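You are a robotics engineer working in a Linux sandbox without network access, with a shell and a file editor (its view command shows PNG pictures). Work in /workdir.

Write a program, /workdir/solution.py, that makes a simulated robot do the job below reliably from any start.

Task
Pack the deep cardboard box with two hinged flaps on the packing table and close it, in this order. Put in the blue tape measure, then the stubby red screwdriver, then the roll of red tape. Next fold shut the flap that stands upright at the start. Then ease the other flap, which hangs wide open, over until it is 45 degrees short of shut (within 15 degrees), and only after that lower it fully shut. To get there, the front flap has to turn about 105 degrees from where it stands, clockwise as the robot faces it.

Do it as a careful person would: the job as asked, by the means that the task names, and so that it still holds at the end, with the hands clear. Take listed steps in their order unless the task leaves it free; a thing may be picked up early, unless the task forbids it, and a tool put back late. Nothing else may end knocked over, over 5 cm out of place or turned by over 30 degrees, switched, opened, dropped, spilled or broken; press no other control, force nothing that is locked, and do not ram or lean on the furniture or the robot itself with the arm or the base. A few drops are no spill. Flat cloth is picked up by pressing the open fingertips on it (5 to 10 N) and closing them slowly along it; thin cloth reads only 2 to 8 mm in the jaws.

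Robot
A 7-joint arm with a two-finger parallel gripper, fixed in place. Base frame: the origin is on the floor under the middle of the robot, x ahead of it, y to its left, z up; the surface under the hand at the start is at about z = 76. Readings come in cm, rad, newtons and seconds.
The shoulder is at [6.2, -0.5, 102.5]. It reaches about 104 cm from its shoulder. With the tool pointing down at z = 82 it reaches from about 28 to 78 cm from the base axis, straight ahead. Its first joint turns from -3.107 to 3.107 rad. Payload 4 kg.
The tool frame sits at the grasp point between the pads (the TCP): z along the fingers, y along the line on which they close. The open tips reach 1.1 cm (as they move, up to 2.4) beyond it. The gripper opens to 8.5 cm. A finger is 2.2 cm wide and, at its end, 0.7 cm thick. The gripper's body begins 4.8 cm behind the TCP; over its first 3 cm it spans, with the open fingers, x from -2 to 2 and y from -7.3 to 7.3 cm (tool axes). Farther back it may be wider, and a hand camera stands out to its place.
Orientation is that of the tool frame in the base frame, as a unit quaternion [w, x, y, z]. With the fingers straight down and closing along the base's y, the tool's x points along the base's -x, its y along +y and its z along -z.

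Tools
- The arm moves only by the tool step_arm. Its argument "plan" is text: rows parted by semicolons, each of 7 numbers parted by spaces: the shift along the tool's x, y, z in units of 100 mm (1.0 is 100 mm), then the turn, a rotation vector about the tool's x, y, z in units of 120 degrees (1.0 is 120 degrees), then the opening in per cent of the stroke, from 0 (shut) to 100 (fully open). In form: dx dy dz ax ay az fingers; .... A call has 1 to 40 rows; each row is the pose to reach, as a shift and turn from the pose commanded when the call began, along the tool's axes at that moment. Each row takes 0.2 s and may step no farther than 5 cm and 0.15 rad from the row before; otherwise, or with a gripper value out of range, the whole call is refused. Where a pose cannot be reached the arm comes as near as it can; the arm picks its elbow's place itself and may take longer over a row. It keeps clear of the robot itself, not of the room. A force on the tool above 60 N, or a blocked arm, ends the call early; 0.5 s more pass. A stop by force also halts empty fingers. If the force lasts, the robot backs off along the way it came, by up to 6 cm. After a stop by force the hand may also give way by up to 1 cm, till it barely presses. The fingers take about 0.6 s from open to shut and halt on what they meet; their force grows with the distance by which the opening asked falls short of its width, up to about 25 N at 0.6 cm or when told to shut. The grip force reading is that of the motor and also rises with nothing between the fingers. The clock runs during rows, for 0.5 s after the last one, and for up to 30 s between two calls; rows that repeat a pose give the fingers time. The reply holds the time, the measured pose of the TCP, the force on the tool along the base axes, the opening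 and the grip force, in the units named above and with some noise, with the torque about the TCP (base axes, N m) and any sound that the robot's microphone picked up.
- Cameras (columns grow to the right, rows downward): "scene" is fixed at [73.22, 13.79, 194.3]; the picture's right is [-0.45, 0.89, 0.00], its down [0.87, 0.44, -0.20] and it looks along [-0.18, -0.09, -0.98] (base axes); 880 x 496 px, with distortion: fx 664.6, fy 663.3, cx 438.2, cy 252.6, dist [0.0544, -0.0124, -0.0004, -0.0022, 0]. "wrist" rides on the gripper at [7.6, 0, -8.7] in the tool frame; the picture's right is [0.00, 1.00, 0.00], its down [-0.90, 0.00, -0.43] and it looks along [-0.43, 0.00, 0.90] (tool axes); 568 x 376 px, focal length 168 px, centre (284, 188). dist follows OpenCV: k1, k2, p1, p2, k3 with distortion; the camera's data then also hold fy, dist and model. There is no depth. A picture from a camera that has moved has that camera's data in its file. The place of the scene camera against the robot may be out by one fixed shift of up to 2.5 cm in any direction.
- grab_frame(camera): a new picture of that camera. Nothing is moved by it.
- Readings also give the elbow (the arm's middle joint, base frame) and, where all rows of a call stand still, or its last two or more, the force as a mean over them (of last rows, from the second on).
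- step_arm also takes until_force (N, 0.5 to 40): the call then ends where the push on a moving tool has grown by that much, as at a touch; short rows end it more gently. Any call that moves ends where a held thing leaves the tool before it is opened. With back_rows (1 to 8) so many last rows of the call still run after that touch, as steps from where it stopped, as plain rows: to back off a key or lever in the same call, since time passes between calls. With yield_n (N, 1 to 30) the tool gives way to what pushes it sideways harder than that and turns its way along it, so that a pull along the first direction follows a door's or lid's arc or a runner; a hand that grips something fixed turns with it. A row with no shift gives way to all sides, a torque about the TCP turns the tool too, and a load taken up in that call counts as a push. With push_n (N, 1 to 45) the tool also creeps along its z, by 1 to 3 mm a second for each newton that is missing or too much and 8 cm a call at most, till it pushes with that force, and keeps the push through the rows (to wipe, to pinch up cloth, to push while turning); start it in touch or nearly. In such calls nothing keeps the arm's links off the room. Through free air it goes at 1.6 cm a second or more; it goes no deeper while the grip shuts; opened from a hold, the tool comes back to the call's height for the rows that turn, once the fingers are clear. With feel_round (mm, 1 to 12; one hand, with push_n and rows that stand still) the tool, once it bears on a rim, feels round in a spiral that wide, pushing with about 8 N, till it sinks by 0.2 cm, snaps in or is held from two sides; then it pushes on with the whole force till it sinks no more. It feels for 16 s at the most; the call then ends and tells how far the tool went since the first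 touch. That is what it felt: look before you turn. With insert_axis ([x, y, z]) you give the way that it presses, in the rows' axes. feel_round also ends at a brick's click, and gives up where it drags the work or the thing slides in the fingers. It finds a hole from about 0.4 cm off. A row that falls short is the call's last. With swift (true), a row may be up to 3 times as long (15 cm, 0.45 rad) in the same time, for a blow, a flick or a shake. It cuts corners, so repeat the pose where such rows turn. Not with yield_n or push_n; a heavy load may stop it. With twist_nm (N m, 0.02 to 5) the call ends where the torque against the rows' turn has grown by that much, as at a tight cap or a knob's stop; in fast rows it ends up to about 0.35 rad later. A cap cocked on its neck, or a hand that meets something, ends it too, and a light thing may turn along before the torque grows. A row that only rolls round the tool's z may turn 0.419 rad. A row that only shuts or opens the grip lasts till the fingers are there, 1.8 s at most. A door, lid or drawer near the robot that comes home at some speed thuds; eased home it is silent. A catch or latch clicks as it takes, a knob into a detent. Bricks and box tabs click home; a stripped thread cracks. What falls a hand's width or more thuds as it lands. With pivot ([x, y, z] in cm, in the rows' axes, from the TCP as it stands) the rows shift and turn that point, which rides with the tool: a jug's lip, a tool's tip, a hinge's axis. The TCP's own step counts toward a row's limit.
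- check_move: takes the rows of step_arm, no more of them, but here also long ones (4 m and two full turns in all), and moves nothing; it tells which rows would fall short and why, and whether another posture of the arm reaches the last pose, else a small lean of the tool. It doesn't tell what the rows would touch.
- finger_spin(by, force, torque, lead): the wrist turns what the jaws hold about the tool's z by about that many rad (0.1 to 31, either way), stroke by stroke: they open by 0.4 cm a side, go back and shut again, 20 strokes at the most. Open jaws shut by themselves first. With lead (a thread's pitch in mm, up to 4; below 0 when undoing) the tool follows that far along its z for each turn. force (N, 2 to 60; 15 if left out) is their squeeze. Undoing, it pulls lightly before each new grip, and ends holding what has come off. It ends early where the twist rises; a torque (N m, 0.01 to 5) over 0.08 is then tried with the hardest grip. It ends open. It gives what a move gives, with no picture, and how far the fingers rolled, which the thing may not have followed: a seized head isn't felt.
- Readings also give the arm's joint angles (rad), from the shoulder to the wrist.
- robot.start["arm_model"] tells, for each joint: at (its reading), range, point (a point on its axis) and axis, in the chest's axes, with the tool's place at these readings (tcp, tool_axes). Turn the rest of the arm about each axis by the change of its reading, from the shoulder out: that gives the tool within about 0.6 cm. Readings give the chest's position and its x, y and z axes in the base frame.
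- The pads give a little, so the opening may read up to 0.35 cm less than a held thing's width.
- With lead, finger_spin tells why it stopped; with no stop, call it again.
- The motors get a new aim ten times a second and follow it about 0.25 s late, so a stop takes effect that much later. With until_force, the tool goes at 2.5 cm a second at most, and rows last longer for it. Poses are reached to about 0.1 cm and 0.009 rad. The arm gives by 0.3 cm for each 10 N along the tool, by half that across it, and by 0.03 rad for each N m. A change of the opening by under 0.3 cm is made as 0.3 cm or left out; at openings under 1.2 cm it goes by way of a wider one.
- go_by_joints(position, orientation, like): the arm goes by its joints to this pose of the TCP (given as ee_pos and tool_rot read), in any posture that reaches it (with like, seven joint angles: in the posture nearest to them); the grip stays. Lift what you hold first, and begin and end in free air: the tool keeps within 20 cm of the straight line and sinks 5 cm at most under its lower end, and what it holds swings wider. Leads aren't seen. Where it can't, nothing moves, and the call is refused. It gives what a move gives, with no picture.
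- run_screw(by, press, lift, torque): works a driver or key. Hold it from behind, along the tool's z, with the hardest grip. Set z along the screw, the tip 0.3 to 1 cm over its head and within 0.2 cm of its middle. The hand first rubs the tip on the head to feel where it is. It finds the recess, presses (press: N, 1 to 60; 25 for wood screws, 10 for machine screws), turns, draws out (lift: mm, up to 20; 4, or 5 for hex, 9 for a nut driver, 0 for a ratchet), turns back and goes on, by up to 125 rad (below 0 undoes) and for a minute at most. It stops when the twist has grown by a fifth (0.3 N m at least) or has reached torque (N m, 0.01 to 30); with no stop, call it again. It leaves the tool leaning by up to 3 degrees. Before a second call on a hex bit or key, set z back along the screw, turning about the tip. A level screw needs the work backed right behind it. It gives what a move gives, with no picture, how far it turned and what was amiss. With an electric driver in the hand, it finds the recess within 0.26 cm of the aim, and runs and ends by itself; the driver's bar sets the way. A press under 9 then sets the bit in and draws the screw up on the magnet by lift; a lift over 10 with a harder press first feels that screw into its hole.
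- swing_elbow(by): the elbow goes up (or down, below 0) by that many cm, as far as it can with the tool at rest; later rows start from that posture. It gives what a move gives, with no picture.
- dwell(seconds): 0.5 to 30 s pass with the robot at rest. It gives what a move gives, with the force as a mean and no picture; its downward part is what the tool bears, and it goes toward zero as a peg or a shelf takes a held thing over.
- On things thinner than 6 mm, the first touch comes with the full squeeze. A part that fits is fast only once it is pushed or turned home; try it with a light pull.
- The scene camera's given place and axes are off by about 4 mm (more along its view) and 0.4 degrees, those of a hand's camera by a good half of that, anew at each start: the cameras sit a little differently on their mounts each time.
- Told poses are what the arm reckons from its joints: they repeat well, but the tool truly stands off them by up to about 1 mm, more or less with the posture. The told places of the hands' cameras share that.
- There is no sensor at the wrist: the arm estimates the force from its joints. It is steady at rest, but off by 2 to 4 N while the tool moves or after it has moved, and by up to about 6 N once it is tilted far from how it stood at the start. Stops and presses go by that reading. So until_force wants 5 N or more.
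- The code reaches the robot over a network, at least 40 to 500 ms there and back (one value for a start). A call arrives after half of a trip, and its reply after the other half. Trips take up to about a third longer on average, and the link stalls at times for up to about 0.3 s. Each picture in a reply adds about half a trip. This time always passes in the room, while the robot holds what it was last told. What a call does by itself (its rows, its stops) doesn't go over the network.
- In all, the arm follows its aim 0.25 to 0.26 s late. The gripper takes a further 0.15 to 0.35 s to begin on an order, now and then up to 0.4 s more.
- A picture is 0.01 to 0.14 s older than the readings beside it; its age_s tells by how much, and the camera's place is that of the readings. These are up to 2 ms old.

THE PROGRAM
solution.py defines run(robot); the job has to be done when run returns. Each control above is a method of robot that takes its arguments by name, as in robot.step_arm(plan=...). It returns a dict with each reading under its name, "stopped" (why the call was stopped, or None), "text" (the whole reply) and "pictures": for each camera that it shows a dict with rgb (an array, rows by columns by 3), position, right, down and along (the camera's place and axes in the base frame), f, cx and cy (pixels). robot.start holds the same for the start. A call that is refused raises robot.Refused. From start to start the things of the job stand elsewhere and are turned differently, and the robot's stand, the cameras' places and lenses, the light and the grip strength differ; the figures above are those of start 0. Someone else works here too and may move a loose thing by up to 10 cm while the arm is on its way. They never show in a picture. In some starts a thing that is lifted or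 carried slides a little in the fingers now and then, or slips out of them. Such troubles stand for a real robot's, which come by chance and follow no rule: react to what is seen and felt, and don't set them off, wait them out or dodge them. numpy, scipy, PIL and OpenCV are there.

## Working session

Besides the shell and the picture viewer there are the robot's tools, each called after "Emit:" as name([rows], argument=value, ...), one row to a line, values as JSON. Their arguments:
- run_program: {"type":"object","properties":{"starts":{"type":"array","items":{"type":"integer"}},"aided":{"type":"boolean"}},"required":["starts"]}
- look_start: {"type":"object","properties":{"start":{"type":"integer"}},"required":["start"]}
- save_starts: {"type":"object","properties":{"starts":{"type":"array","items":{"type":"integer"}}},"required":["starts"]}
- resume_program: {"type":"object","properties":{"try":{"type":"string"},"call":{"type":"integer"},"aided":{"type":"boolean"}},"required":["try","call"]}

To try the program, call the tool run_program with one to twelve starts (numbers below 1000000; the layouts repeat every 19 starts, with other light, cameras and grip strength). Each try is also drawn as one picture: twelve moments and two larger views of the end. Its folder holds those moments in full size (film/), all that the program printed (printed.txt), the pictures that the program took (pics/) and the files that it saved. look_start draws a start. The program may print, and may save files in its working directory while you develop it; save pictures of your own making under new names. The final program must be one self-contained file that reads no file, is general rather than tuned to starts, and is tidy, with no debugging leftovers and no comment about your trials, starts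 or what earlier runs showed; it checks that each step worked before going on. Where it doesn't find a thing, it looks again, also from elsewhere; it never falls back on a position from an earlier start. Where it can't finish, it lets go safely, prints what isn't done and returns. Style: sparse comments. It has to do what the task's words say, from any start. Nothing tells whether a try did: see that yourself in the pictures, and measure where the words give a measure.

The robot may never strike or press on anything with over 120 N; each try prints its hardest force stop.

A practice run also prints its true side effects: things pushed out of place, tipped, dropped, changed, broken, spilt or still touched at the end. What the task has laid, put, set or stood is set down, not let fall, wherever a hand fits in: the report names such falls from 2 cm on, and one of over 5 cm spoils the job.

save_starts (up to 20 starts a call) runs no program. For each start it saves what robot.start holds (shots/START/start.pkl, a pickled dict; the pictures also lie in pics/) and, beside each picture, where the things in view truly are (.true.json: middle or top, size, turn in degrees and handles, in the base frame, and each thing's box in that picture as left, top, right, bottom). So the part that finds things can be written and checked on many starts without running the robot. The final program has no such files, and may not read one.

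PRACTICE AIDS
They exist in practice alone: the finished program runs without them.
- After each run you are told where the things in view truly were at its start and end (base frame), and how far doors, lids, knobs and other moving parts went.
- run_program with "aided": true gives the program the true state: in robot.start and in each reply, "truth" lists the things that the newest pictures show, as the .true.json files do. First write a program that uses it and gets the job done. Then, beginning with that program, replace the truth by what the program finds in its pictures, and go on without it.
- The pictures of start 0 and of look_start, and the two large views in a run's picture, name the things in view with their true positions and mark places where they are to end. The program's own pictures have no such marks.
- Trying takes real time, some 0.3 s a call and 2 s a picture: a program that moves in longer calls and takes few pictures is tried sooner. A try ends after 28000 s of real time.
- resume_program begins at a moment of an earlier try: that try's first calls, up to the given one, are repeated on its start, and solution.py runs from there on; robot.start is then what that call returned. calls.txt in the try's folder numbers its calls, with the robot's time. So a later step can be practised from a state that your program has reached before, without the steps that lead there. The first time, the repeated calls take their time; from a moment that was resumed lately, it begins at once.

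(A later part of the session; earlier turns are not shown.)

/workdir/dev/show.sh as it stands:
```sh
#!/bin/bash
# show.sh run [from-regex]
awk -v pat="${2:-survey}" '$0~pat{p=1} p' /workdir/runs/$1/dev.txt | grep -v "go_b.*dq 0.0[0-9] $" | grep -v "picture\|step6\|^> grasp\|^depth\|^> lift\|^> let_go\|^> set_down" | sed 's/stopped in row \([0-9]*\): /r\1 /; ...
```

Emit:
run_program(starts=[49,50,51,52,53,54,55,56,57,58,59,60], aided=true)

```text
start 49: the program ran to its end; ended at 450 s after 170 calls; force stops 0; side effects: none; picture: runs/023_start49/film.png
truly, at the start (base frame, cm): tape measure middle [49.6, 17.0, 79.3], turned 90.0 degrees; open cardboard box middle [84.6, -10.0, 89.5], turned 174.0 degrees; stubby screwdriver middle [40.4, 25.0, 77.6], turned 81.0 degrees; insulating tape middle [47.3, -12.3, 76.9], turned -17.0 degrees; back flap middle [82.7, -29.7, 112.6], turned to 90.0 degrees (shut 0.0, open 170.0); front flap middle [87.3, 18.1, 107.9], turned to 150.3 degrees (shut 0.0, open 170.0)
truly, at the end (base frame, cm): open cardboard box middle [84.8, -10.0, 89.5], turned 174.0 degrees; insulating tape middle [86.7, -9.2, 77.3], turned -86.0 degrees; back flap middle [83.7, -20.3, 103.2], turned to 0.2 degrees (shut 0.0, open 170.0); front flap middle [85.8, 0.0, 103.3], turned to 0.8 degrees (shut 0.0, open 170.0)
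truly, parts that move: back flap turns from 0 (shut) to 170 (open) degrees: 90 at the start, 0.2 to 90 on the way, 0.2 at the end; front flap turns from 0 (shut) to 170 (open) degrees: 150.3 at the start, 0.8 to 151.3 on the way, 0.8 at the end
The box is packed and shut.
calls 170 cpu 42 stops 1 approaches 6 pushes 3

start 50: the program ran to its end; ended at 373 s after 158 calls; force stops 0; side effects: none; picture: runs/023_start50/film.png
truly, at the start (base frame, cm): tape measure middle [30.1, 40.2, 79.3], turned 53.0 degrees; open cardboard box middle [75.7, 6.5, 89.5], turned -176.0 degrees; stubby screwdriver middle [40.4, 24.8, 77.6], turned 112.0 degrees; insulating tape middle [55.9, 12.5, 76.9], turned 149.0 degrees; back flap middle [77.2, -13.3, 112.6], turned to 90.0 degrees (shut 0.0, open 170.0); front flap middle [73.5, 34.6, 107.9], turned to 150.3 degrees (shut 0.0, open 170.0)
truly, at the end (base frame, cm): open cardboard box middle [75.7, 6.5, 89.5], turned -176.0 degrees; insulating tape middle [74.6, 6.5, 77.3], turned -52.0 degrees; back flap middle [76.5, -3.8, 103.1], turned to -0.0 degrees (shut 0.0, open 170.0); front flap middle [74.9, 16.6, 103.2], turned to 0.3 degrees (shut 0.0, open 170.0)
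truly, parts that move: back flap turns from 0 (shut) to 170 (open) degrees: 90 at the start, 0 to 90 on the way, -0 at the end; front flap turns from 0 (shut) to 170 (open) degrees: 150.3 at the start, 0.3 to 150.8 on the way, 0.3 at the end
The box is packed and shut.
calls 158 cpu 36 stops 2 approaches 5 pushes 3

start 51: the program ran to its end; ended at 280 s after 117 calls; force stops 0; side effects: none; picture: runs/023_start51/film.png
truly, at the start (base frame, cm): tape measure middle [45.4, 66.0, 79.3], turned -157.0 degrees; open cardboard box middle [58.6, 22.9, 89.5], turned -90.0 degrees; stubby screwdriver middle [42.1, 52.7, 77.6], turned -104.0 degrees; insulating tape middle [33.3, 44.8, 76.9], turned 44.0 degrees; back flap middle [78.4, 23.0, 112.6], turned to 90.0 degrees (shut 0.0, open 170.0); front flap middle [30.4, 22.6, 107.9], turned to 150.3 degrees (shut 0.0, open 170.0)
truly, at the end (base frame, cm): open cardboard box middle [58.6, 22.9, 89.5], turned -90.0 degrees; insulating tape middle [59.2, 21.6, 77.3], turned 30.0 degrees; back flap middle [68.9, 22.9, 103.2], turned to 0.1 degrees (shut 0.0, open 170.0); front flap middle [48.5, 22.8, 103.2], turned to 0.3 degrees (shut 0.0, open 170.0)
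truly, parts that move: back flap turns from 0 (shut) to 170 (open) degrees: 90 at the start, 0.1 to 90 on the way, 0.1 at the end; front flap turns from 0 (shut) to 170 (open) degrees: 150.3 at the start, 0.3 to 150.7 on the way, 0.3 at the end
The box is packed and shut.
calls 117 cpu 32 stops 0 approaches 3 pushes 3

start 52: the program ran to its end; ended at 340 s after 156 calls; force stops 0; side effects: none; picture: runs/023_start52/film.png
truly, at the start (base frame, cm): tape measure middle [38.0, 69.3, 79.3], turned -2.0 degrees; open cardboard box middle [50.8, 36.2, 89.5], turned -31.0 degrees; stubby screwdriver middle [25.6, 56.7, 77.6], turned -82.0 degrees; insulating tape middle [8.0, 60.4, 76.9], turned -91.0 degrees; back flap middle [60.9, 53.2, 112.6], turned to 90.0 degrees (shut 0.0, open 170.0); front flap middle [36.3, 12.0, 107.9], turned to 150.3 degrees (shut 0.0, open 170.0)
truly, at the end (base frame, cm): tape measure middle [57.3, 45.0, 78.0], turned -167.0 degrees; open cardboard box middle [50.8, 36.2, 89.5], turned -31.0 degrees; insulating tape middle [49.3, 37.2, 77.3], turned -156.0 degrees; back flap middle [56.1, 45.1, 103.1], turned to 0.0 degrees (shut 0.0, open 170.0); front flap middle [45.6, 27.5, 103.3], turned to 0.9 degrees (shut 0.0, open 170.0)
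truly, parts that move: back flap turns from 0 (shut) to 170 (open) degrees: 90 at the start, 0 to 90 on the way, 0 at the end; front flap turns from 0 (shut) to 170 (open) degrees: 150.3 at the start, 0.9 to 150.8 on the way, 0.9 at the end
The box is packed and shut.
calls 156 cpu 36 stops 2 approaches 5 pushes 3

start 53: the program ran to its end; ended at 335 s after 132 calls; force stops 0; side effects: none; picture: runs/023_start53/film.png
truly, at the start (base frame, cm): tape measure middle [46.3, 29.4, 79.3], turned -154.0 degrees; open cardboard box middle [77.7, 16.5, 89.5], turned 173.0 degrees; stubby screwdriver middle [50.4, -1.5, 77.6], turned 160.0 degrees; insulating tape middle [56.9, -20.1, 76.9], turned 40.0 degrees; back flap middle [75.4, -3.2, 112.6], turned to 90.0 degrees (shut 0.0, open 170.0); front flap middle [81.0, 44.5, 107.9], turned to 150.3 degrees (shut 0.0, open 170.0)
truly, at the end (base frame, cm): tape measure middle [75.1, 5.7, 79.7], turned -143.0 degrees; open cardboard box middle [77.7, 16.5, 89.5], turned 173.0 degrees; insulating tape middle [76.5, 16.5, 77.3], turned 99.0 degrees; back flap middle [76.5, 6.2, 103.1], turned to -0.0 degrees (shut 0.0, open 170.0); front flap middle [78.9, 26.5, 103.2], turned to 0.2 degrees (shut 0.0, open 170.0)
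truly, parts that move: back flap turns from 0 (shut) to 170 (open) degrees: 90 at the start, -0 to 90 on the way, -0 at the end; front flap turns from 0 (shut) to 170 (open) degrees: 150.3 at the start, 0.2 to 150.8 on the way, 0.2 at the end
The box is packed and shut.
calls 132 cpu 33 stops 0 approaches 3 pushes 3

start 54: the program ran to its end; ended at 356 s after 127 calls; force stops 0; side effects: none; picture: runs/023_start54/film.png
truly, at the start (base frame, cm): tape measure middle [35.9, -22.8, 79.3], turned 119.0 degrees; open cardboard box middle [71.7, -18.5, 89.5], turned 137.0 degrees; stubby screwdriver middle [34.0, -5.0, 77.6], turned -160.0 degrees; insulating tape middle [30.8, -33.9, 76.9], turned 88.0 degrees; back flap middle [58.2, -33.0, 112.6], turned to 90.0 degrees (shut 0.0, open 170.0); front flap middle [90.9, 2.1, 107.9], turned to 150.3 degrees (shut 0.0, open 170.0)
truly, at the end (base frame, cm): open cardboard box middle [71.7, -18.5, 89.5], turned 137.0 degrees; back flap middle [64.7, -26.1, 103.2], turned to 0.4 degrees (shut 0.0, open 170.0); front flap middle [78.6, -11.1, 103.3], turned to 0.7 degrees (shut 0.0, open 170.0)
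truly, parts that move: back flap turns from 0 (shut) to 170 (open) degrees: 90 at the start, 0.4 to 90 on the way, 0.4 at the end; front flap turns from 0 (shut) to 170 (open) degrees: 150.3 at the start, 0.7 to 150.8 on the way, 0.7 at the end
The box is packed and shut.
calls 127 cpu 36 stops 0 approaches 3 pushes 3

start 55: the program ran to its end; ended at 325 s after 124 calls; force stops 0; side effects: none; picture: runs/023_start55/film.png
truly, at the start (base frame, cm): tape measure middle [55.7, 29.9, 79.3], turned -80.0 degrees; open cardboard box middle [77.7, -19.1, 89.5], turned -172.0 degrees; stubby screwdriver middle [35.5, 22.9, 77.6], turned 120.0 degrees; insulating tape middle [42.4, -26.7, 76.9], turned 62.0 degrees; back flap middle [80.6, -38.7, 112.6], turned to 90.0 degrees (shut 0.0, open 170.0); front flap middle [73.6, 8.8, 107.9], turned to 150.3 degrees (shut 0.0, open 170.0)
truly, at the end (base frame, cm): open cardboard box middle [77.7, -19.1, 89.5], turned -172.0 degrees; insulating tape middle [76.4, -19.2, 77.3], turned 149.0 degrees; back flap middle [79.2, -29.3, 103.2], turned to 0.4 degrees (shut 0.0, open 170.0); front flap middle [76.2, -9.1, 103.3], turned to 0.8 degrees (shut 0.0, open 170.0)
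truly, parts that move: back flap turns from 0 (shut) to 170 (open) degrees: 90 at the start, 0.4 to 90 on the way, 0.4 at the end; front flap turns from 0 (shut) to 170 (open) degrees: 150.3 at the start, 0.8 to 150.8 on the way, 0.8 at the end
The box is packed and shut.
calls 124 cpu 33 stops 0 approaches 3 pushes 3

start 56: the program ran to its end; ended at 377 s after 163 calls; force stops 0; side effects: none; picture: runs/023_start56/film.png
truly, at the start (base frame, cm): tape measure middle [45.2, 25.0, 79.3], turned -73.0 degrees; open cardboard box middle [74.1, 5.7, 89.5], turned 170.0 degrees; stubby screwdriver middle [48.0, 1.6, 77.6], turned 99.0 degrees; insulating tape middle [46.3, -17.3, 76.9], turned 120.0 degrees; back flap middle [70.8, -13.8, 112.6], turned to 90.0 degrees (shut 0.0, open 170.0); front flap middle [78.8, 33.5, 107.9], turned to 150.3 degrees (shut 0.0, open 170.0)
truly, at the end (base frame, cm): open cardboard box middle [75.1, 5.9, 89.5], turned 169.0 degrees; insulating tape middle [73.1, 5.6, 77.3], turned -179.0 degrees; back flap middle [73.0, -4.2, 103.1], turned to -0.0 degrees (shut 0.0, open 170.0); front flap middle [77.1, 15.8, 103.3], turned to 0.8 degrees (shut 0.0, open 170.0)
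truly, parts that move: back flap turns from 0 (shut) to 170 (open) degrees: 90 at the start, -0 to 90.2 on the way, -0 at the end; front flap turns from 0 (shut) to 170 (open) degrees: 150.3 at the start, 0.8 to 151.6 on the way, 0.8 at the end
The box is packed and shut.
calls 163 cpu 44 stops 2 approaches 6 pushes 3

start 57: the program ran to its end; ended at 289 s after 126 calls; force stops 0; side effects: none; picture: runs/023_start57/film.png
truly, at the start (base frame, cm): tape measure middle [47.8, 12.8, 79.3], turned 79.0 degrees; open cardboard box middle [75.5, 9.6, 89.5], turned -156.0 degrees; stubby screwdriver middle [33.1, 1.2, 77.6], turned 77.0 degrees; insulating tape middle [43.0, -16.1, 76.9], turned -177.0 degrees; back flap middle [83.6, -8.5, 112.6], turned to 90.0 degrees (shut 0.0, open 170.0); front flap middle [64.0, 35.4, 107.9], turned to 150.3 degrees (shut 0.0, open 170.0)
truly, at the end (base frame, cm): open cardboard box middle [75.5, 9.6, 89.5], turned -156.0 degrees; insulating tape middle [74.1, 9.3, 77.3], turned -167.0 degrees; back flap middle [79.7, 0.2, 103.2], turned to 0.1 degrees (shut 0.0, open 170.0); front flap middle [71.4, 18.8, 103.2], turned to 0.6 degrees (shut 0.0, open 170.0)
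truly, parts that move: back flap turns from 0 (shut) to 170 (open) degrees: 90 at the start, 0.1 to 90 on the way, 0.1 at the end; front flap turns from 0 (shut) to 170 (open) degrees: 150.3 at the start, 0.6 to 150.7 on the way, 0.6 at the end
The box is packed and shut.
calls 126 cpu 32 stops 0 approaches 3 pushes 3

start 58: the program ran to its end; ended at 325 s after 130 calls; force stops 0; side effects: none; picture: runs/023_start58/film.png
truly, at the start (base frame, cm): tape measure middle [73.2, 24.8, 79.3], turned -36.0 degrees; open cardboard box middle [45.9, -15.3, 89.5], turned -5.0 degrees; stubby screwdriver middle [71.2, 5.4, 77.6], turned 11.0 degrees; insulating tape middle [55.9, 23.8, 76.9], turned -93.0 degrees; back flap middle [47.8, 4.4, 112.6], turned to 90.0 degrees (shut 0.0, open 170.0); front flap middle [43.2, -43.4, 107.9], turned to 150.3 degrees (shut 0.0, open 170.0)
truly, at the end (base frame, cm): open cardboard box middle [45.9, -15.3, 89.5], turned -5.0 degrees; stubby screwdriver middle [44.6, -23.0, 78.0], turned 35.0 degrees; insulating tape middle [44.5, -14.5, 77.3], turned -172.0 degrees; back flap middle [46.9, -5.1, 103.1], turned to 0.1 degrees (shut 0.0, open 170.0); front flap middle [44.9, -25.4, 103.2], turned to 0.4 degrees (shut 0.0, open 170.0)
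truly, parts that move: back flap turns from 0 (shut) to 170 (open) degrees: 90 at the start, 0.1 to 90 on the way, 0.1 at the end; front flap turns from 0 (shut) to 170 (open) degrees: 150.3 at the start, 0.4 to 150.7 on the way, 0.4 at the end
The box is packed and shut.
calls 130 cpu 34 stops 0 approaches 3 pushes 3

start 59: the program ran to its end; ended at 311 s after 126 calls; force stops 0; side effects: none; picture: runs/023_start59/film.png
truly, at the start (base frame, cm): tape measure middle [53.2, 27.3, 79.3], turned 104.0 degrees; open cardboard box middle [75.1, 6.7, 89.5], turned -159.0 degrees; stubby screwdriver middle [44.1, 13.8, 77.6], turned -23.0 degrees; insulating tape middle [51.5, 2.3, 76.9], turned -179.0 degrees; back flap middle [82.2, -11.8, 112.6], turned to 90.0 degrees (shut 0.0, open 170.0); front flap middle [65.0, 33.0, 107.9], turned to 150.3 degrees (shut 0.0, open 170.0)
truly, at the end (base frame, cm): open cardboard box middle [75.1, 6.7, 89.5], turned -159.0 degrees; insulating tape middle [75.6, 6.2, 77.3], turned 122.0 degrees; back flap middle [78.8, -2.9, 103.1], turned to -0.0 degrees (shut 0.0, open 170.0); front flap middle [71.5, 16.1, 103.2], turned to 0.5 degrees (shut 0.0, open 170.0)
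truly, parts that move: back flap turns from 0 (shut) to 170 (open) degrees: 90 at the start, 0 to 90 on the way, -0 at the end; front flap turns from 0 (shut) to 170 (open) degrees: 150.3 at the start, 0.5 to 150.8 on the way, 0.5 at the end
The box is packed and shut.
calls 126 cpu 32 stops 1 approaches 3 pushes 3

start 60: the program ran to its end; ended at 375 s after 147 calls; force stops 0; side effects: none; picture: runs/023_start60/film.png
truly, at the start (base frame, cm): tape measure middle [47.8, 12.1, 79.3], turned 12.0 degrees; open cardboard box middle [71.3, 8.3, 89.5], turned -22.0 degrees; stubby screwdriver middle [33.0, -10.9, 77.6], turned -68.0 degrees; insulating tape middle [44.0, -8.5, 76.9], turned 131.0 degrees; back flap middle [78.8, 26.6, 112.6], turned to 90.0 degrees (shut 0.0, open 170.0); front flap middle [60.6, -17.8, 107.9], turned to 150.3 degrees (shut 0.0, open 170.0)
truly, at the end (base frame, cm): open cardboard box middle [71.3, 8.3, 89.5], turned -22.0 degrees; insulating tape middle [69.5, 9.1, 77.3], turned 146.0 degrees; back flap middle [75.2, 17.8, 103.1], turned to -0.0 degrees (shut 0.0, open 170.0); front flap middle [67.5, -1.1, 103.2], turned to 0.2 degrees (shut 0.0, open 170.0)
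truly, parts that move: back flap turns from 0 (shut) to 170 (open) degrees: 90 at the start, -0 to 90 on the way, -0 at the end; front flap turns from 0 (shut) to 170 (open) degrees: 150.3 at the start, 0.2 to 150.8 on the way, 0.2 at the end
The box is packed and shut.
calls 147 cpu 39 stops 1 approaches 5 pushes 3
```

```bash
cd /workdir/dev && for s in 49 50 52; do echo "=== $s"; ./show.sh 023_start$s pack | sed '/> fold/,$d' | grep -v "^best_path gap\|go_b.*dq 0.[01]" ; done | cut -c1-135
```

```text
=== 49
> pack:measure
> locate:measure
spot tape measure s0 m0.85 err 0.95 -13deg true [49.6, 17.0, 79.3] tilt 1
> approach:measure
  #7 step t26.6 [70.04, -8.89, 126.64] F[-2.2, 0.7, 0.1] w5.98 g0 
spot tape measure s0 m0.95 err 0.25 1deg true [49.6, 17.0, 79.3] tilt 1
spot screwdriver s0 m0.94 err 0.28 -5deg true [40.4, 25.0, 77.6] tilt 0
spot roll of tape NONE true [47.3, -12.3, 76.9] tilt 0
  #12 step10 t41.9 [49.38, 17.13, 79.31] F[-0.4, 0.0, 0.8] w5.98 g0 
fit_thing at grasp m0.92 moved 0.11
  #14 step t44.4 [49.41, 17.14, 79.36] F[0.8, -0.4, 1.8] w3.33 g27 
  #16 step t48.2 [49.14, 16.96, 90.28] F[-1.9, -1.2, -3.0] w3.20 g27 
lift False
  #19 step15 t53.6 [49.42, 17.1, 84.23] F[-1.3, -0.1, -1.5] w3.20 g27 
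  #21 step t57.9 [49.4, 17.17, 82.65] F[-1.5, -0.9, -2.7] w3.20 g27 
  #23 step t61.9 [49.42, 17.18, 81.86] F[-1.9, -0.7, -1.5] w4.45 g0 
  #24 step t64.2 [49.18, 16.96, 90.34] F[-0.1, -1.2, -0.9] w4.45 g0 
> locate:measure
spot tape measure NONE true [49.4, 17.1, 79.3] tilt 1
spot tape measure s0 m0.96 err 0.36 -1deg true [49.4, 17.1, 79.3] tilt 1
> approach:measure
  #27 step t69.8 [49.17, 16.97, 90.31] F[-0.1, -1.3, -0.9] w6.05 g0 
spot tape measure s0 m0.96 err 0.34 1deg true [49.4, 17.1, 79.3] tilt 1
spot screwdriver s0 m0.94 err 0.23 -4deg true [40.4, 25.0, 77.6] tilt 0
spot roll of tape s0 m0.80 err 0.40 0deg true [47.3, -12.3, 76.9] tilt 0
  #30 step10 t79.0 [49.12, 17.19, 79.26] F[2.0, 0.4, 0.2] w6.05 g0 
fit_thing at grasp m0.92 moved 0.14
  #32 step t81.7 [49.15, 17.22, 79.3] F[1.9, 0.8, 0.0] w3.33 g26 
  #34 step t85.5 [48.89, 17.11, 90.32] F[0.5, -0.1, -2.5] w3.33 g26 
lift True
> put_in:measure
refit_box 0.33 err [-0.09 -0.26] -0.1deg
> find_box
  #42 go_by_joints REFUSED it found no way there; nothing moved
travel dev 0.12
search_box 0.53 err [ 0.44 -0.04] 0.2deg
  #46 go_by_joints REFUSED it found no way there; nothing moved
  #49 step15 t131.1 [85.14, -16.67, 84.58] F[0.6, 1.6, -2.8] w3.33 g26 
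  #51 step t136.8 [85.88, -17.59, 81.17] F[-0.3, 0.0, -1.3] w3.33 g27 
  #53 step t141.0 [86.24, -17.83, 80.47] F[-1.3, 0.0, 0.7] w4.52 g0 
  #54 step t143.9 [86.78, -14.01, 90.08] F[-0.4, 1.1, 0.9] w4.49 g0 
spot_in_box tape measure s0 m0.65 err 0.61 -2deg true [87.0, -17.9, 79.7] tilt 1
  #56 step t149.1 [88.29, -11.1, 111.3] F[0.6, 2.2, -0.4] w4.52 g0 
put_in True
> pack:screwdriver
> locate:screwdriver
spot screwdriver s0 m0.84 err 0.82 -3deg true [40.4, 25.0, 77.6] tilt 0
> approach:screwdriver
  #58 step t152.1 [88.29, -11.1, 111.28] F[0.2, 0.5, 0.6] w6.19 g0 
spot screwdriver s0 m0.91 err 0.24 -1deg true [40.4, 25.0, 77.6] tilt 0
spot roll of tape NONE true [47.3, -12.3, 76.9] tilt 0
  #66 step10 t171.9 [39.78, 22.92, 78.72] F[0.3, 0.5, 0.9] w6.19 g0 
fit_thing at grasp m0.94 moved 0.05
  #68 step t174.6 [39.82, 22.91, 78.77] F[0.0, 2.1, 1.0] w3.57 g27 
  #70 step t178.4 [39.75, 22.58, 89.76] F[-0.3, 0.0, -0.8] w3.57 g27 
lift True
> put_in:screwdriver
travel FAILED
put_in False
> locate:screwdriver
spot screwdriver s0 m0.72 err 1.22 3deg true [65.6, -16.3, 77.6] tilt 72
> approach:screwdriver
  #76 step t187.5 [61.43, 8.7, 106.49] F[-1.3, -0.1, 0.4] w6.19 g0 
spot screwdriver s0 m0.80 err 0.02 4deg true [65.7, -16.1, 77.6] tilt 64
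spot roll of tape s0 m0.89 err 0.36 0deg true [47.3, -12.3, 76.9] tilt 0
  #79 step10 t201.0 [63.72, -15.13, 78.71] F[0.4, -0.8, 0.4] w6.19 g0 
fit_thing at grasp m0.83 moved 0.15
  #81 step t203.7 [63.68, -15.09, 78.75] F[-1.6, -3.3, 0.1] w3.60 g26 
  #83 step t207.5 [63.33, -14.98, 89.72] F[-1.7, 1.5, -1.2] w3.60 g26 
lift True
> put_in:screwdriver
refit_box 0.45 err [ 0.85 -0.06] -0.1deg
  #90 step15 t236.8 [86.3, -2.47, 84.45] F[-0.3, 0.4, 0.2] w3.60 g26 
  #92 step t243.2 [87.43, -1.96, 80.27] F[0.0, 0.4, -2.7] w3.60 g26 
  #94 step t247.6 [87.55, -2.02, 79.28] F[0.2, -1.9, 0.6] w4.76 g0 
  #95 step t250.3 [87.91, -1.88, 90.04] F[-1.1, 1.8, 0.7] w4.76 g0 
spot_in_box screwdriver s0 m0.71 err 0.25 7deg true [86.9, 0.0, 78.0] tilt 64
  #97 step t255.0 [89.58, 1.68, 111.35] F[-0.8, 1.1, -0.7] w4.76 g0 
put_in True
> pack:tape
> locate:tape
spot roll of tape s0 m0.88 err 0.81 0deg true [47.3, -12.3, 76.9] tilt 0
> approach:tape
  #99 step t258.3 [89.6, 1.73, 111.35] F[0.0, 1.1, -2.1] w8.53 g0 
spot roll of tape s0 m0.95 err 0.36 0deg true [47.3, -12.3, 76.9] tilt 0
  #105 step10 t273.2 [47.43, -12.0, 78.17] F[0.0, 1.8, -0.1] w8.53 g0 
fit_thing at grasp m0.56 moved 1.44
  #107 step t276.6 [47.13, -11.86, 89.19] F[-0.2, 0.1, -0.4] w8.53 g0 
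spot roll of tape s0 m0.96 err 0.40 0deg true [48.5, -7.1, 76.9] tilt 0
> approach:tape
  #109 step t279.2 [47.13, -11.86, 89.16] F[-0.1, 0.0, -0.2] w8.53 g0 
spot roll of tape s0 m0.95 err 0.35 0deg true [48.5, -7.1, 76.9] tilt 0
  #112 step10 t287.0 [48.52, -6.78, 78.18] F[-0.7, -0.5, 1.4] w8.53 g0 
fit_thing at grasp m0.94 moved 0.00
  #114 step t290.0 [48.52, -6.78, 78.18] F[-0.1, 0.4, 2.1] w5.98 g27 
  #116 step t293.9 [48.27, -6.7, 89.18] F[-0.3, -0.5, -1.4] w5.98 g27 
lift True
> put_in:tape
refit_box 0.36 err [ 0.58 -0.25] 0.4deg
  #124 step15 t318.5 [85.11, -8.69, 84.15] F[-0.3, 0.0, 0.4] w5.98 g26 
  #126 step t324.9 [86.09, -9.04, 79.91] F[1.3, -0.7, 0.2] w5.98 g27 
  #128 step t329.1 [86.17, -8.98, 79.23] F[0.4, 2.5, 0.0] w7.24 g0 
  #129 step t331.8 [87.16, -4.9, 89.99] F[-2.2, 0.2, -0.6] w7.21 g0 
spot_in_box roll of tape s0 m0.83 err 0.32 0deg true [86.7, -9.2, 77.3] tilt 0
  #131 step t336.5 [88.36, 1.73, 111.7] F[-0.7, 1.3, -0.1] w7.24 g0 
put_in True
=== 50
> pack:measure
> locate:measure
spot tape measure s0 m0.84 err 0.41 1deg true [30.1, 40.2, 79.3] tilt 1
> approach:measure
  #8 step t24.5 [63.74, 5.05, 128.18] F[-1.7, 0.5, -0.6] w6.05 g0 
spot tape measure s0 m0.95 err 0.36 1deg true [30.1, 40.2, 79.3] tilt 1
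spot screwdriver s0 m0.83 err 0.45 -1deg true [40.4, 24.8, 77.6] tilt 0
spot roll of tape s0 m0.91 err 0.59 0deg true [55.9, 12.5, 76.9] tilt 0
  #13 step10 t38.2 [30.26, 40.48, 79.27] F[-2.1, 1.0, -1.7] w5.98 g0 
fit_thing at grasp m0.89 moved 0.05
  #15 step t40.9 [30.28, 40.47, 79.31] F[-1.9, 0.8, -1.2] w3.37 g31 
  #17 step t44.3 [30.07, 40.19, 90.36] F[-1.3, 0.8, -4.6] w3.37 g31 
lift True
> put_in:measure
refit_box 0.45 err [-0.9  -0.02] 0.4deg
  #24 step15 t66.1 [75.15, -4.46, 84.74] F[-1.5, 1.3, -2.5] w3.33 g31 
  #26 step t72.1 [75.17, -4.48, 80.43] F[-1.1, 0.5, -5.2] w3.33 g31 
  #28 step t75.9 [75.2, -4.53, 79.76] F[-0.2, 1.7, -0.8] w4.52 g0 
  #29 step t78.5 [76.69, -4.41, 90.13] F[0.0, 0.1, -2.1] w4.52 g0 
spot_in_box tape measure s0 m0.90 err 0.20 -1deg true [75.0, -4.7, 79.7] tilt 1
  #31 step t82.9 [80.98, -4.32, 111.07] F[0.1, 0.7, -1.2] w4.52 g0 
put_in True
> pack:screwdriver
> locate:screwdriver
spot screwdriver s0 m0.70 err 0.47 -2deg true [40.4, 24.8, 77.6] tilt 0
> approach:screwdriver
  #33 step t85.5 [80.97, -4.33, 111.11] F[-0.2, 0.8, -1.3] w6.19 g0 
spot screwdriver s0 m0.89 err 0.17 -1deg true [40.4, 24.8, 77.6] tilt 0
spot roll of tape NONE true [55.9, 12.5, 76.9] tilt 0
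  #40 step10 t101.9 [41.32, 22.83, 78.7] F[-0.3, 0.2, -0.4] w6.19 g0 
fit_thing at grasp m0.92 moved 0.10
  #42 step t104.5 [41.33, 22.84, 78.74] F[-0.4, -0.4, -0.1] w3.57 g31 
  #44 step t107.7 [41.19, 22.68, 89.71] F[-0.4, 0.7, -1.4] w2.41 g2 STOP[r9 the held thing left the tool
  #45 step t108.7 [41.2, 22.69, 89.68] F[-0.4, 0.7, -0.8] w0.00 g25 
lift False
> locate:screwdriver
spot screwdriver NONE true [40.5, 23.6, 77.6] tilt 0
spot screwdriver s0 m0.87 err 0.32 0deg true [40.5, 23.6, 77.6] tilt 0
> approach:screwdriver
  #49 step t112.4 [41.19, 22.69, 89.67] F[-0.6, 0.7, -0.8] w6.19 g0 
spot screwdriver s0 m0.86 err 0.41 3deg true [40.5, 23.6, 77.6] tilt 0
spot roll of tape NONE true [55.9, 12.5, 76.9] tilt 0
  #52 step10 t120.0 [41.33, 21.77, 78.73] F[-1.7, 1.2, -1.3] w6.19 g0 
fit_thing at grasp m0.88 moved 0.00
  #54 step t122.6 [41.31, 21.76, 78.75] F[-1.0, 1.2, -1.0] w3.54 g31 
  #56 step t126.0 [41.25, 21.66, 89.73] F[-0.6, 0.3, -1.5] w3.54 g32 
lift True
> put_in:screwdriver
  #59 go_b t129.2 [48.27, 12.47, 99.04] F[-0.7, -0.7, 0.7] w0.00 g26 dq 0.28 STOP[the held thing left the tool
travel FAILED
put_in False
> locate:screwdriver
spot screwdriver NONE true [43.4, -6.1, 76.9] tilt 166
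spot screwdriver NONE true [43.4, -6.1, 76.9] tilt 166
spot screwdriver NONE true [43.4, -6.1, 76.9] tilt 166
spot screwdriver s0 m0.76 err 0.48 1deg true [43.4, -6.1, 76.9] tilt 166
> approach:screwdriver
  #65 step t137.9 [35.0, 10.13, 117.46] F[0.1, 1.3, -0.6] w6.26 g0 
spot screwdriver s0 m0.90 err 0.21 -0deg true [43.4, -6.1, 76.9] tilt 166
spot roll of tape NONE true [55.9, 12.5, 76.9] tilt 0
  #68 step10 t149.1 [44.49, -3.87, 78.73] F[-0.1, 0.2, 0.5] w6.26 g0 
fit_thing at grasp m0.89 moved 0.10
  #70 step t151.4 [44.48, -3.87, 78.69] F[-1.1, 0.7, -0.7] w3.54 g32 
  #72 step t154.8 [44.28, -3.98, 89.74] F[-1.1, 1.1, -2.7] w3.54 g32 
lift True
> put_in:screwdriver
refit_box 0.49 err [ 1.36 -0.05] -0.0deg
  #80 step15 t178.9 [73.52, 15.57, 84.16] F[0.1, 1.6, -2.0] w3.54 g32 
  #82 step t184.8 [73.61, 15.71, 79.83] F[0.5, 1.1, -3.0] w3.54 g32 
  #84 step t188.6 [73.63, 15.7, 79.08] F[0.1, 0.6, -0.6] w4.73 g0 
  #85 step t191.1 [74.98, 16.9, 89.54] F[-1.5, 0.6, -1.3] w4.73 g0 
spot_in_box screwdriver s0 m0.72 err 0.41 7deg true [71.6, 17.1, 77.3] tilt 166
  #87 step t195.3 [79.36, 18.76, 111.17] F[-0.7, 1.2, -0.6] w4.73 g0 
put_in True
> pack:tape
> locate:tape
spot roll of tape s0 m0.87 err 0.45 0deg true [55.9, 12.5, 76.9] tilt 0
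> approach:tape
  #89 step t197.9 [79.38, 18.76, 111.17] F[-1.3, 1.0, -0.2] w8.53 g0 
spot roll of tape s0 m0.96 err 0.10 0deg true [55.9, 12.5, 76.9] tilt 0
  #96 step10 t218.9 [55.88, 12.64, 78.13] F[0.3, 0.8, -0.4] w8.53 g0 
fit_thing at grasp m0.96 moved 0.10
  #98 step t221.6 [55.9, 12.63, 78.18] F[0.5, 0.9, -0.9] w6.09 g32 
  #100 step t225.0 [55.62, 12.73, 89.14] F[-0.2, 1.3, -1.1] w6.09 g32 
lift True
> put_in:tape
refit_box 0.46 err [-0.06 -0.1 ] -0.2deg
  #108 step15 t253.1 [74.75, 6.49, 83.64] F[-1.5, 0.8, -0.7] w5.98 g30 
  #110 step t259.0 [74.66, 6.44, 79.3] F[-1.1, 1.1, -0.9] w5.98 g30 
  #112 step t262.8 [74.75, 6.44, 78.61] F[-0.3, 0.8, -0.5] w7.21 g0 
  #113 step t265.4 [76.07, 6.09, 89.2] F[-0.2, 2.0, -1.6] w7.21 g0 
spot_in_box roll of tape s0 m0.94 err 0.18 0deg true [74.6, 6.5, 77.3] tilt 0
  #115 step t269.6 [80.73, 6.08, 111.1] F[0.7, 1.3, -0.7] w7.21 g0 
put_in True
=== 52
> pack:measure
> locate:measure
spot tape measure s0 m0.86 err 0.28 -2deg true [38.0, 69.3, 79.3] tilt 1
> approach:measure
  #7 step t20.4 [41.24, 27.0, 128.16] F[0.1, -0.7, 0.2] w6.04 g0 
spot tape measure s0 m0.94 err 0.15 -0deg true [38.0, 69.3, 79.3] tilt 1
spot screwdriver NONE true [25.6, 56.7, 77.6] tilt 0
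spot roll of tape NONE true [8.0, 60.4, 76.9] tilt 0
  #14 step10 t37.1 [38.1, 69.29, 79.57] F[0.5, -0.8, 1.1] w6.04 g0 
fit_thing at grasp m0.91 moved 0.20
  #16 step t38.9 [38.12, 69.29, 79.5] F[-1.1, -2.5, 0.9] w3.23 g35 
  #18 step t42.1 [36.47, 68.33, 90.34] F[0.1, -0.7, -3.2] w3.23 g36 
lift True
> put_in:measure
travel FAILED
put_in False
> locate:measure
spot tape measure NONE true [34.1, 72.9, 77.6] tilt 90
spot tape measure s1 m0.83 err 0.64 82deg true [34.1, 72.9, 77.6] tilt 90
> approach:measure
  #24 step t51.3 [34.54, 65.04, 110.24] F[-1.7, -2.1, -0.7] w8.48 g0 
travel dev 0.09
spot tape measure s2 m0.85 err 0.14 1deg true [34.1, 72.9, 77.6] tilt 90
spot screwdriver NONE true [25.6, 56.7, 77.6] tilt 0
spot roll of tape s0 m0.90 err 0.55 0deg true [8.0, 60.4, 76.9] tilt 0
  #28 step10 t62.7 [34.15, 72.69, 78.3] F[-2.1, -1.1, 1.8] w8.48 g0 
fit_thing at grasp m0.86 moved 0.05
  #30 step t64.7 [34.22, 72.72, 78.23] F[-1.6, -2.2, 1.7] w6.73 g36 
  #32 step t67.8 [34.69, 70.41, 89.01] F[-0.8, -0.9, -3.9] w6.73 g35 
lift True
> put_in:measure
refit_box 0.45 err [-0.26  0.49] 1.3deg
  #39 step15 t87.9 [56.26, 44.59, 83.65] F[-1.2, 1.0, -0.1] w6.73 g36 
  #41 step t93.5 [57.15, 44.88, 79.36] F[-0.7, 0.3, -1.5] w6.73 g36 
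  #43 step t97.5 [57.18, 44.9, 78.7] F[-1.8, -0.2, 2.3] w7.95 g0 
  #44 step t99.9 [57.01, 45.72, 89.3] F[-1.9, -1.6, 1.2] w7.95 g0 
spot_in_box tape measure s2 m0.73 err 0.00 -0deg true [57.3, 45.0, 78.0] tilt 90
  #46 step t104.5 [60.95, 44.93, 110.65] F[-0.7, -1.3, -1.2] w7.95 g0 
put_in True
> pack:screwdriver
> locate:screwdriver
spot screwdriver s0 m0.79 err 0.13 -2deg true [25.6, 56.7, 77.6] tilt 0
> approach:screwdriver
  #48 step t106.7 [60.94, 44.92, 110.68] F[-0.6, -1.5, -1.0] w6.24 g0 
spot screwdriver s0 m0.87 err 0.23 1deg true [25.6, 56.7, 77.6] tilt 0
spot roll of tape s0 m0.95 err 0.30 0deg true [8.0, 60.4, 76.9] tilt 0
  #53 step10 t117.7 [25.23, 59.23, 78.75] F[0.4, -0.4, 2.7] w6.24 g0 
fit_thing at grasp m0.88 moved 0.10
  #55 step t119.7 [25.23, 59.23, 78.72] F[0.1, 0.0, 2.4] w3.56 g36 
  #57 step t122.7 [25.28, 58.85, 89.77] F[-0.5, -0.9, -1.7] w3.56 g36 
lift True
> put_in:screwdriver
refit_box 0.60 err [-0.35  0.02] 0.3deg
  #64 step15 t145.0 [44.88, 29.02, 84.07] F[-0.1, 1.4, 1.1] w3.56 g35 
  #66 step t150.4 [44.82, 29.15, 79.91] F[-0.2, -1.1, 0.5] w3.56 g36 
  #68 step t153.7 [44.87, 29.18, 79.16] F[0.3, -0.4, 2.7] w4.75 g0 
  #69 step t156.4 [48.15, 32.39, 89.77] F[-0.6, 0.6, 0.0] w4.75 g0 
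spot_in_box screwdriver s0 m0.70 err 0.70 11deg true [42.3, 28.7, 78.0] tilt 0
  #71 step t160.4 [55.39, 38.81, 112.86] F[-0.8, -1.3, -0.1] w4.75 g0 
put_in True
> pack:tape
> locate:tape
spot roll of tape s0 m0.91 err 0.32 0deg true [8.0, 60.4, 76.9] tilt 0
> approach:tape
  #73 step t162.8 [55.4, 38.83, 112.97] F[-0.9, -0.7, -0.3] w8.51 g0 
spot roll of tape s0 m0.96 err 0.15 0deg true [8.0, 60.4, 76.9] tilt 0
  #80 step10 t175.4 [8.18, 60.42, 78.12] F[-0.7, 0.0, 2.1] w8.51 g0 
fit_thing at grasp m0.96 moved 0.11
  #82 step t177.4 [8.19, 60.45, 78.16] F[-0.7, 0.3, 1.8] w6.20 g36 
  #84 step t180.6 [8.17, 60.22, 88.48] F[-0.9, -1.3, -0.2] w1.09 g0 STOP[r9 the held thing left the tool
  #85 step t181.4 [8.15, 60.16, 89.24] F[-1.8, -0.1, -1.5] w0.00 g26 
lift False
> locate:tape
spot roll of tape NONE true [6.9, 62.0, 76.9] tilt 0
spot roll of tape s0 m0.95 err 0.14 0deg true [6.9, 62.0, 76.9] tilt 0
> approach:tape
  #89 step t184.5 [8.15, 60.13, 89.17] F[-1.7, 0.1, -1.4] w8.51 g0 
spot roll of tape s0 m0.96 err 0.10 0deg true [6.9, 62.0, 76.9] tilt 0
  #92 step10 t191.2 [6.97, 62.04, 78.15] F[0.3, -1.4, 0.6] w8.51 g0 
fit_thing at grasp m0.96 moved 0.11
  #94 step t193.2 [6.98, 62.06, 78.2] F[0.1, -1.1, 0.2] w6.04 g35 
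  #96 step t196.3 [6.97, 61.66, 89.15] F[-1.3, -0.4, -0.8] w6.04 g36 
lift True
> put_in:tape
refit_box 0.55 err [-0.12  0.09] 0.3deg
  #103 step15 t217.2 [49.29, 36.95, 83.6] F[1.2, 0.7, 2.3] w6.04 g36 
  #105 step t222.7 [49.39, 37.18, 79.42] F[-0.8, -0.5, 0.4] w6.04 g36 
  #107 step t226.2 [49.38, 37.14, 78.6] F[0.4, -0.1, 2.2] w7.23 g0 
  #108 step t228.6 [51.72, 40.24, 89.54] F[-1.4, -1.0, -0.6] w7.23 g0 
spot_in_box roll of tape s0 m0.81 err 0.11 0deg true [49.3, 37.2, 77.3] tilt 0
  #110 step t232.8 [56.18, 46.92, 111.19] F[-3.0, -1.8, 0.2] w7.23 g0 
put_in True
```

```bash
cd /workdir/dev && for s in 56 59 60; do echo "=== $s"; ./show.sh 023_start$s pack | sed '/> fold/,$d' | grep -v "^best_path gap\|go_b.*dq 0.[01].. $\|^spot.*NONE\|g0 $" ; done | cut -c1-135; grep -n "STOP" ../runs/023_start59/dev.txt | grep -v step6 | cut -c1-250;  grep -B3 -A3 "STOP" ../runs/023_start49/dev.txt | grep -v step6 | grep -A3 -B3 "held thing" | cut -c1-200
```

```text
=== 56
> pack:measure
> locate:measure
spot tape measure s0 m0.80 err 0.28 4deg true [45.2, 25.0, 79.3] tilt 1
> approach:measure
spot tape measure s0 m0.95 err 0.10 1deg true [45.2, 25.0, 79.3] tilt 1
spot screwdriver s0 m0.80 err 3.50 173deg true [48.0, 1.6, 77.6] tilt 0
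fit_thing at grasp m0.88 moved 0.11
  #13 step t37.4 [45.23, 24.9, 79.32] F[-0.3, 0.8, -1.6] w3.35 g37 
  #15 step t40.6 [45.0, 24.71, 90.26] F[1.5, 0.3, -3.6] w3.35 g36 
lift True
> put_in:measure
  #18 go_b t44.1 [58.26, 16.66, 112.63] F[-0.8, 0.2, 1.6] w0.00 g30 dq 0.06 STOP[the held thing left the tool
travel FAILED
put_in False
> locate:measure
spot tape measure s2 m0.78 err 0.21 0deg true [60.0, 19.4, 77.6] tilt 90
> approach:measure
spot tape measure s2 m0.84 err 0.22 0deg true [60.0, 19.4, 77.6] tilt 90
spot screwdriver s0 m0.87 err 0.02 -2deg true [48.0, 1.6, 77.6] tilt 0
fit_thing at grasp m0.78 moved 0.00
  #27 step t64.5 [59.71, 19.3, 78.24] F[0.9, -0.3, -0.2] w7.16 g37 
  #29 step t67.6 [58.65, 19.43, 89.11] F[0.0, -0.1, -4.1] w7.16 g36 
lift True
> put_in:measure
refit_box 0.51 err [ 0.12 -0.01] -0.1deg
  #36 step15 t90.9 [70.11, -3.93, 83.75] F[0.5, 1.1, -3.4] w7.16 g37 
  #38 step t95.8 [69.74, -4.21, 79.97] F[1.0, 0.9, -4.1] w7.16 g37 
spot_in_box tape measure s0 m0.53 err 0.81 -37deg true [69.3, -4.3, 78.0] tilt 90
put_in True
> pack:screwdriver
> locate:screwdriver
spot screwdriver s0 m0.76 err 0.67 -5deg true [48.0, 1.6, 77.6] tilt 0
> approach:screwdriver
spot screwdriver s0 m0.89 err 0.43 -1deg true [48.0, 1.6, 77.6] tilt 0
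spot roll of tape s0 m0.83 err 0.20 0deg true [46.3, -17.3, 76.9] tilt 0
fit_thing at grasp m0.84 moved 0.20
  #55 step t128.2 [48.39, -1.12, 78.7] F[0.4, 3.3, 0.0] w3.56 g37 
  #57 step t131.4 [48.31, -1.03, 89.76] F[0.6, 0.4, -4.6] w3.56 g37 
lift True
> put_in:screwdriver
  #60 go_b t135.1 [56.02, 4.47, 113.98] F[-0.6, -0.7, 0.8] w0.00 g22 dq 0.03 STOP[the held thing left the tool
travel FAILED
put_in False
> locate:screwdriver
spot screwdriver s0 m0.67 err 0.71 10deg true [63.4, 10.1, 77.7] tilt 50
best_path FAILED
best_path FAILED
best_path FAILED
> make_room:screwdriver
spot screwdriver s0 m0.82 err 0.46 -0deg true [63.5, 10.2, 77.8] tilt 46
best_path FAILED
best_path FAILED
best_path FAILED
> approach:screwdriver
spot screwdriver s0 m0.79 err 0.34 1deg true [63.5, 10.2, 77.8] tilt 46
spot roll of tape s0 m0.96 err 0.32 0deg true [46.3, -17.3, 76.9] tilt 0
fit_thing at grasp m0.80 moved 0.00
  #69 step t156.8 [62.85, 12.53, 79.31] F[-2.0, -0.1, 0.5] w5.28 g37 
  #70 step10 t160.2 [55.84, 12.6, 79.3] F[-0.4, 1.4, 1.3] w5.28 g36 
spot screwdriver s0 m0.84 err 0.15 3deg true [57.3, 10.3, 77.6] tilt 22
spot roll of tape s0 m0.97 err 0.32 0deg true [46.3, -17.3, 76.9] tilt 0
> approach:screwdriver
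spot screwdriver s0 m0.88 err 0.20 0deg true [57.3, 10.3, 77.6] tilt 22
fit_thing at grasp m0.91 moved 0.05
  #80 step t181.5 [57.54, 12.82, 79.09] F[1.1, 1.2, -1.2] w3.40 g36 
  #82 step t184.8 [56.49, 12.84, 89.88] F[0.4, 0.3, -2.4] w3.40 g37 
lift True
> put_in:screwdriver
refit_box 0.51 err [ 0.74 -0.14] 0.0deg
  #90 step15 t212.0 [74.38, 13.62, 84.53] F[2.1, -0.4, -2.2] w3.40 g37 
  #92 step t217.8 [73.99, 14.3, 80.22] F[1.1, -0.3, -2.6] w3.40 g37 
spot_in_box screwdriver s0 m0.74 err 0.18 4deg true [75.3, 16.4, 78.0] tilt 22
put_in True
> pack:tape
> locate:tape
spot roll of tape s0 m0.89 err 0.68 0deg true [46.3, -17.3, 76.9] tilt 0
> approach:tape
spot roll of tape s0 m0.96 err 0.14 0deg true [46.3, -17.3, 76.9] tilt 0
fit_thing at grasp m0.91 moved 0.05
  #108 step t250.7 [46.42, -17.44, 78.15] F[1.2, -1.2, 0.8] w6.16 g37 
  #110 step t254.0 [46.1, -17.22, 89.22] F[1.1, 1.1, -2.3] w6.16 g37 
lift True
> put_in:tape
refit_box 0.54 err [ 0.46 -0.07] 0.1deg
  #117 step15 t274.9 [73.19, 5.75, 83.61] F[0.8, 0.7, -1.2] w6.16 g36 
  #119 step t280.3 [73.22, 5.71, 79.59] F[-0.7, 1.7, -1.6] w6.16 g37 
spot_in_box roll of tape s0 m0.93 err 0.32 0deg true [73.1, 5.7, 77.3] tilt 0
put_in True
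=== 59
> pack:measure
> locate:measure
spot tape measure s0 m0.70 err 0.47 13deg true [53.2, 27.3, 79.3] tilt 1
> approach:measure
spot tape measure s0 m0.95 err 0.46 2deg true [53.2, 27.3, 79.3] tilt 1
spot screwdriver s0 m0.90 err 0.20 3deg true [44.1, 13.8, 77.6] tilt 0
fit_thing at grasp m0.87 moved 0.45
  #16 step t44.8 [53.54, 27.62, 79.57] F[-0.6, 0.3, 2.0] w3.31 g42 
  #18 step t48.2 [52.19, 27.04, 90.44] F[0.9, -0.5, -3.0] w3.31 g42 
lift True
> put_in:measure
refit_box 0.51 err [-0.12  0.23] 0.2deg
  #27 step15 t75.0 [76.84, -3.52, 84.87] F[0.9, 0.5, -2.0] w3.29 g42 
  #29 step t81.0 [76.9, -4.13, 80.63] F[0.8, 0.8, -2.6] w3.29 g42 
  #31 step t84.9 [76.92, -4.17, 80.05] F[1.0, -0.9, 2.1] w4.49 g1 
spot_in_box tape measure s0 m0.67 err 0.00 -3deg true [76.6, -4.5, 79.7] tilt 1
put_in True
> pack:screwdriver
> locate:screwdriver
spot screwdriver s0 m0.72 err 0.63 7deg true [44.1, 13.8, 77.6] tilt 0
> approach:screwdriver
spot screwdriver s0 m0.91 err 0.07 -1deg true [44.1, 13.8, 77.6] tilt 0
spot roll of tape s0 m0.92 err 0.50 0deg true [51.5, 2.3, 76.9] tilt 0
fit_thing at grasp m0.92 moved 0.05
  #46 step t116.1 [42.14, 14.67, 78.72] F[-0.2, 0.3, 1.8] w3.53 g43 
  #48 step t119.5 [41.76, 14.8, 89.72] F[-0.5, 0.6, -2.2] w3.53 g43 
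lift True
> put_in:screwdriver
refit_box 0.58 err [0.29 0.08] -0.1deg
  #55 step15 t141.5 [70.32, 14.69, 84.13] F[0.1, -0.8, 0.1] w3.53 g43 
  #57 step t147.3 [70.16, 14.68, 79.84] F[-0.3, 0.5, -2.1] w3.53 g43 
spot_in_box screwdriver s0 m0.89 err 0.17 0deg true [71.4, 16.6, 78.0] tilt 0
put_in True
> pack:tape
> locate:tape
spot roll of tape s0 m0.93 err 0.45 0deg true [51.5, 2.3, 76.9] tilt 0
> approach:tape
spot roll of tape s0 m0.93 err 0.14 0deg true [51.5, 2.3, 76.9] tilt 0
fit_thing at grasp m0.88 moved 0.20
  #72 step t176.4 [51.63, 2.21, 78.22] F[0.7, -0.1, 0.9] w6.19 g43 
  #74 step t179.8 [51.33, 2.2, 89.2] F[-1.1, -0.9, -0.6] w6.19 g42 
lift True
> put_in:tape
refit_box 0.48 err [-0.35  0.17] -0.1deg
  #81 step15 t199.8 [75.27, 6.36, 84.57] F[0.0, -0.3, 1.5] w4.44 g2 STOP[r27 the held thing left the tool
  #82 step t200.7 [75.73, 5.68, 86.25] F[0.2, -0.1, -0.6] w0.00 g32 
  #83 step15 t202.8 [74.99, 6.64, 83.59] F[0.9, -1.6, 1.5] w0.00 g33 
  #84 step t204.5 [76.72, 4.81, 89.32] F[-0.6, 0.5, -0.4] w0.00 g33 
spot_in_box roll of tape s0 m0.75 err 0.11 0deg true [75.6, 6.2, 77.3] tilt 0
  #86 step t208.9 [80.61, 2.15, 110.92] F[-0.1, 0.1, 0.1] w0.00 g33 
put_in True
=== 60
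> pack:measure
> locate:measure
spot tape measure s0 m0.72 err 0.32 -22deg true [47.8, 12.1, 79.3] tilt 1
> approach:measure
spot tape measure s0 m0.90 err 0.41 -8deg true [47.8, 12.1, 79.3] tilt 1
spot screwdriver s0 m0.71 err 4.44 -157deg true [33.0, -10.9, 77.6] tilt 0
spot roll of tape s0 m0.96 err 0.78 0deg true [44.0, -8.5, 76.9] tilt 0
fit_thing at grasp m0.83 moved 0.10
  #17 step t44.7 [47.88, 12.51, 79.28] F[-1.4, 0.3, 1.4] w3.44 g40 
  #19 step t48.1 [47.6, 12.48, 88.76] F[1.3, -0.1, -1.7] w0.68 g3 STOP[r9 the held thing left the tool
  #20 step t49.5 [47.49, 12.44, 90.25] F[-0.4, 0.1, -1.1] w0.00 g30 
lift False
> locate:measure
spot tape measure s0 m0.90 err 0.41 0deg true [48.2, 12.1, 79.3] tilt 1
> approach:measure
spot tape measure s0 m0.92 err 0.25 0deg true [48.2, 12.1, 79.3] tilt 1
spot roll of tape s0 m0.95 err 0.78 0deg true [44.0, -8.5, 76.9] tilt 0
fit_thing at grasp m0.79 moved 0.20
  #29 step t66.7 [48.21, 12.33, 79.28] F[0.2, 1.0, -0.5] w3.40 g40 
  #31 step t70.5 [47.79, 12.3, 90.26] F[-0.4, -1.0, -5.2] w3.40 g40 
lift True
> put_in:measure
refit_box 0.50 err [-0.89  0.01] 0.2deg
  #38 step15 t92.7 [74.06, 19.1, 84.65] F[-0.9, 0.2, -3.0] w3.40 g40 
  #40 step t98.8 [74.07, 19.28, 80.38] F[-1.4, 0.2, -4.2] w3.40 g40 
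spot_in_box tape measure s0 m0.90 err 0.45 2deg true [74.0, 19.2, 79.7] tilt 1
put_in True
> pack:screwdriver
> locate:screwdriver
spot screwdriver s0 m0.69 err 0.86 -2deg true [33.0, -10.9, 77.6] tilt 0
> approach:screwdriver
travel dev 0.08
spot screwdriver s0 m0.89 err 0.28 -2deg true [33.0, -10.9, 77.6] tilt 0
spot roll of tape s0 m0.97 err 0.22 0deg true [44.0, -8.5, 76.9] tilt 0
fit_thing at grasp m0.89 moved 0.10
  #57 step t133.6 [32.45, -8.65, 78.77] F[-0.7, 1.0, 0.6] w3.56 g40 
  #59 step t137.3 [32.25, -8.37, 89.75] F[0.3, -0.1, -2.2] w3.56 g40 
lift True
> put_in:screwdriver
refit_box 0.52 err [-0.34 -0.17] 0.4deg
  #67 step15 t161.7 [65.91, 0.9, 84.19] F[0.6, -0.2, -0.5] w3.53 g40 
  #69 step t167.8 [65.74, 0.97, 79.9] F[-1.0, 0.6, -2.6] w3.53 g41 
spot_in_box screwdriver s0 m0.83 err 0.38 -2deg true [67.1, -1.2, 78.0] tilt 0
put_in True
> pack:tape
> locate:tape
spot roll of tape s0 m0.93 err 0.67 0deg true [44.0, -8.5, 76.9] tilt 0
> approach:tape
spot roll of tape s0 m0.96 err 0.00 0deg true [44.0, -8.5, 76.9] tilt 0
fit_thing at grasp m0.64 moved 1.79
spot roll of tape s0 m0.97 err 0.11 0deg true [41.4, -3.3, 76.9] tilt 0
> approach:tape
spot roll of tape s0 m0.96 err 0.27 0deg true [41.4, -3.3, 76.9] tilt 0
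fit_thing at grasp m0.95 moved 0.20
  #94 step t229.8 [41.54, -3.06, 78.22] F[1.9, 0.8, 3.0] w6.12 g41 
  #96 step t233.5 [41.24, -3.07, 89.17] F[0.4, -0.8, -3.0] w6.12 g41 
lift True
> put_in:tape
refit_box 0.47 err [-0.4  -0.18] 0.3deg
  #104 step15 t257.3 [69.67, 9.24, 83.7] F[0.7, 0.7, -1.0] w6.12 g40 
  #106 step t263.4 [69.58, 9.3, 79.35] F[1.8, -0.3, -1.2] w6.12 g40 
spot_in_box roll of tape s0 m0.91 err 0.32 0deg true [69.5, 9.1, 77.3] tilt 0
put_in True
152:  #81 step15 t199.8 [75.27, 6.36, 84.57] F[0.0, -0.3, 1.5] w4.44 g2 STOP[stopped in row 27: the held thing left the tool; the commanded pose is now the measured one] stopped in row 27: the held thing left the tool; the commanded pose is now the m
> put_in:screwdriver
  #72 go_b t180.7 [46.41, 19.28, 93.75] F[-1.7, 0.1, -1.9] w3.57 g27 dq 0.02 
  #73 go_b t182.4 [53.78, 14.47, 95.88] F[0.6, 2.6, -1.2] w3.57 g27 dq 0.03 
  #74 go_b t184.2 [61.52, 8.43, 106.98] F[-0.5, 1.5, 2.0] w0.00 g22 dq 0.10 STOP[the held thing left the tool; the commanded pose is now the measured one] heard: thud | stopped: the held thing left th
travel FAILED
put_in False
> let_go
```

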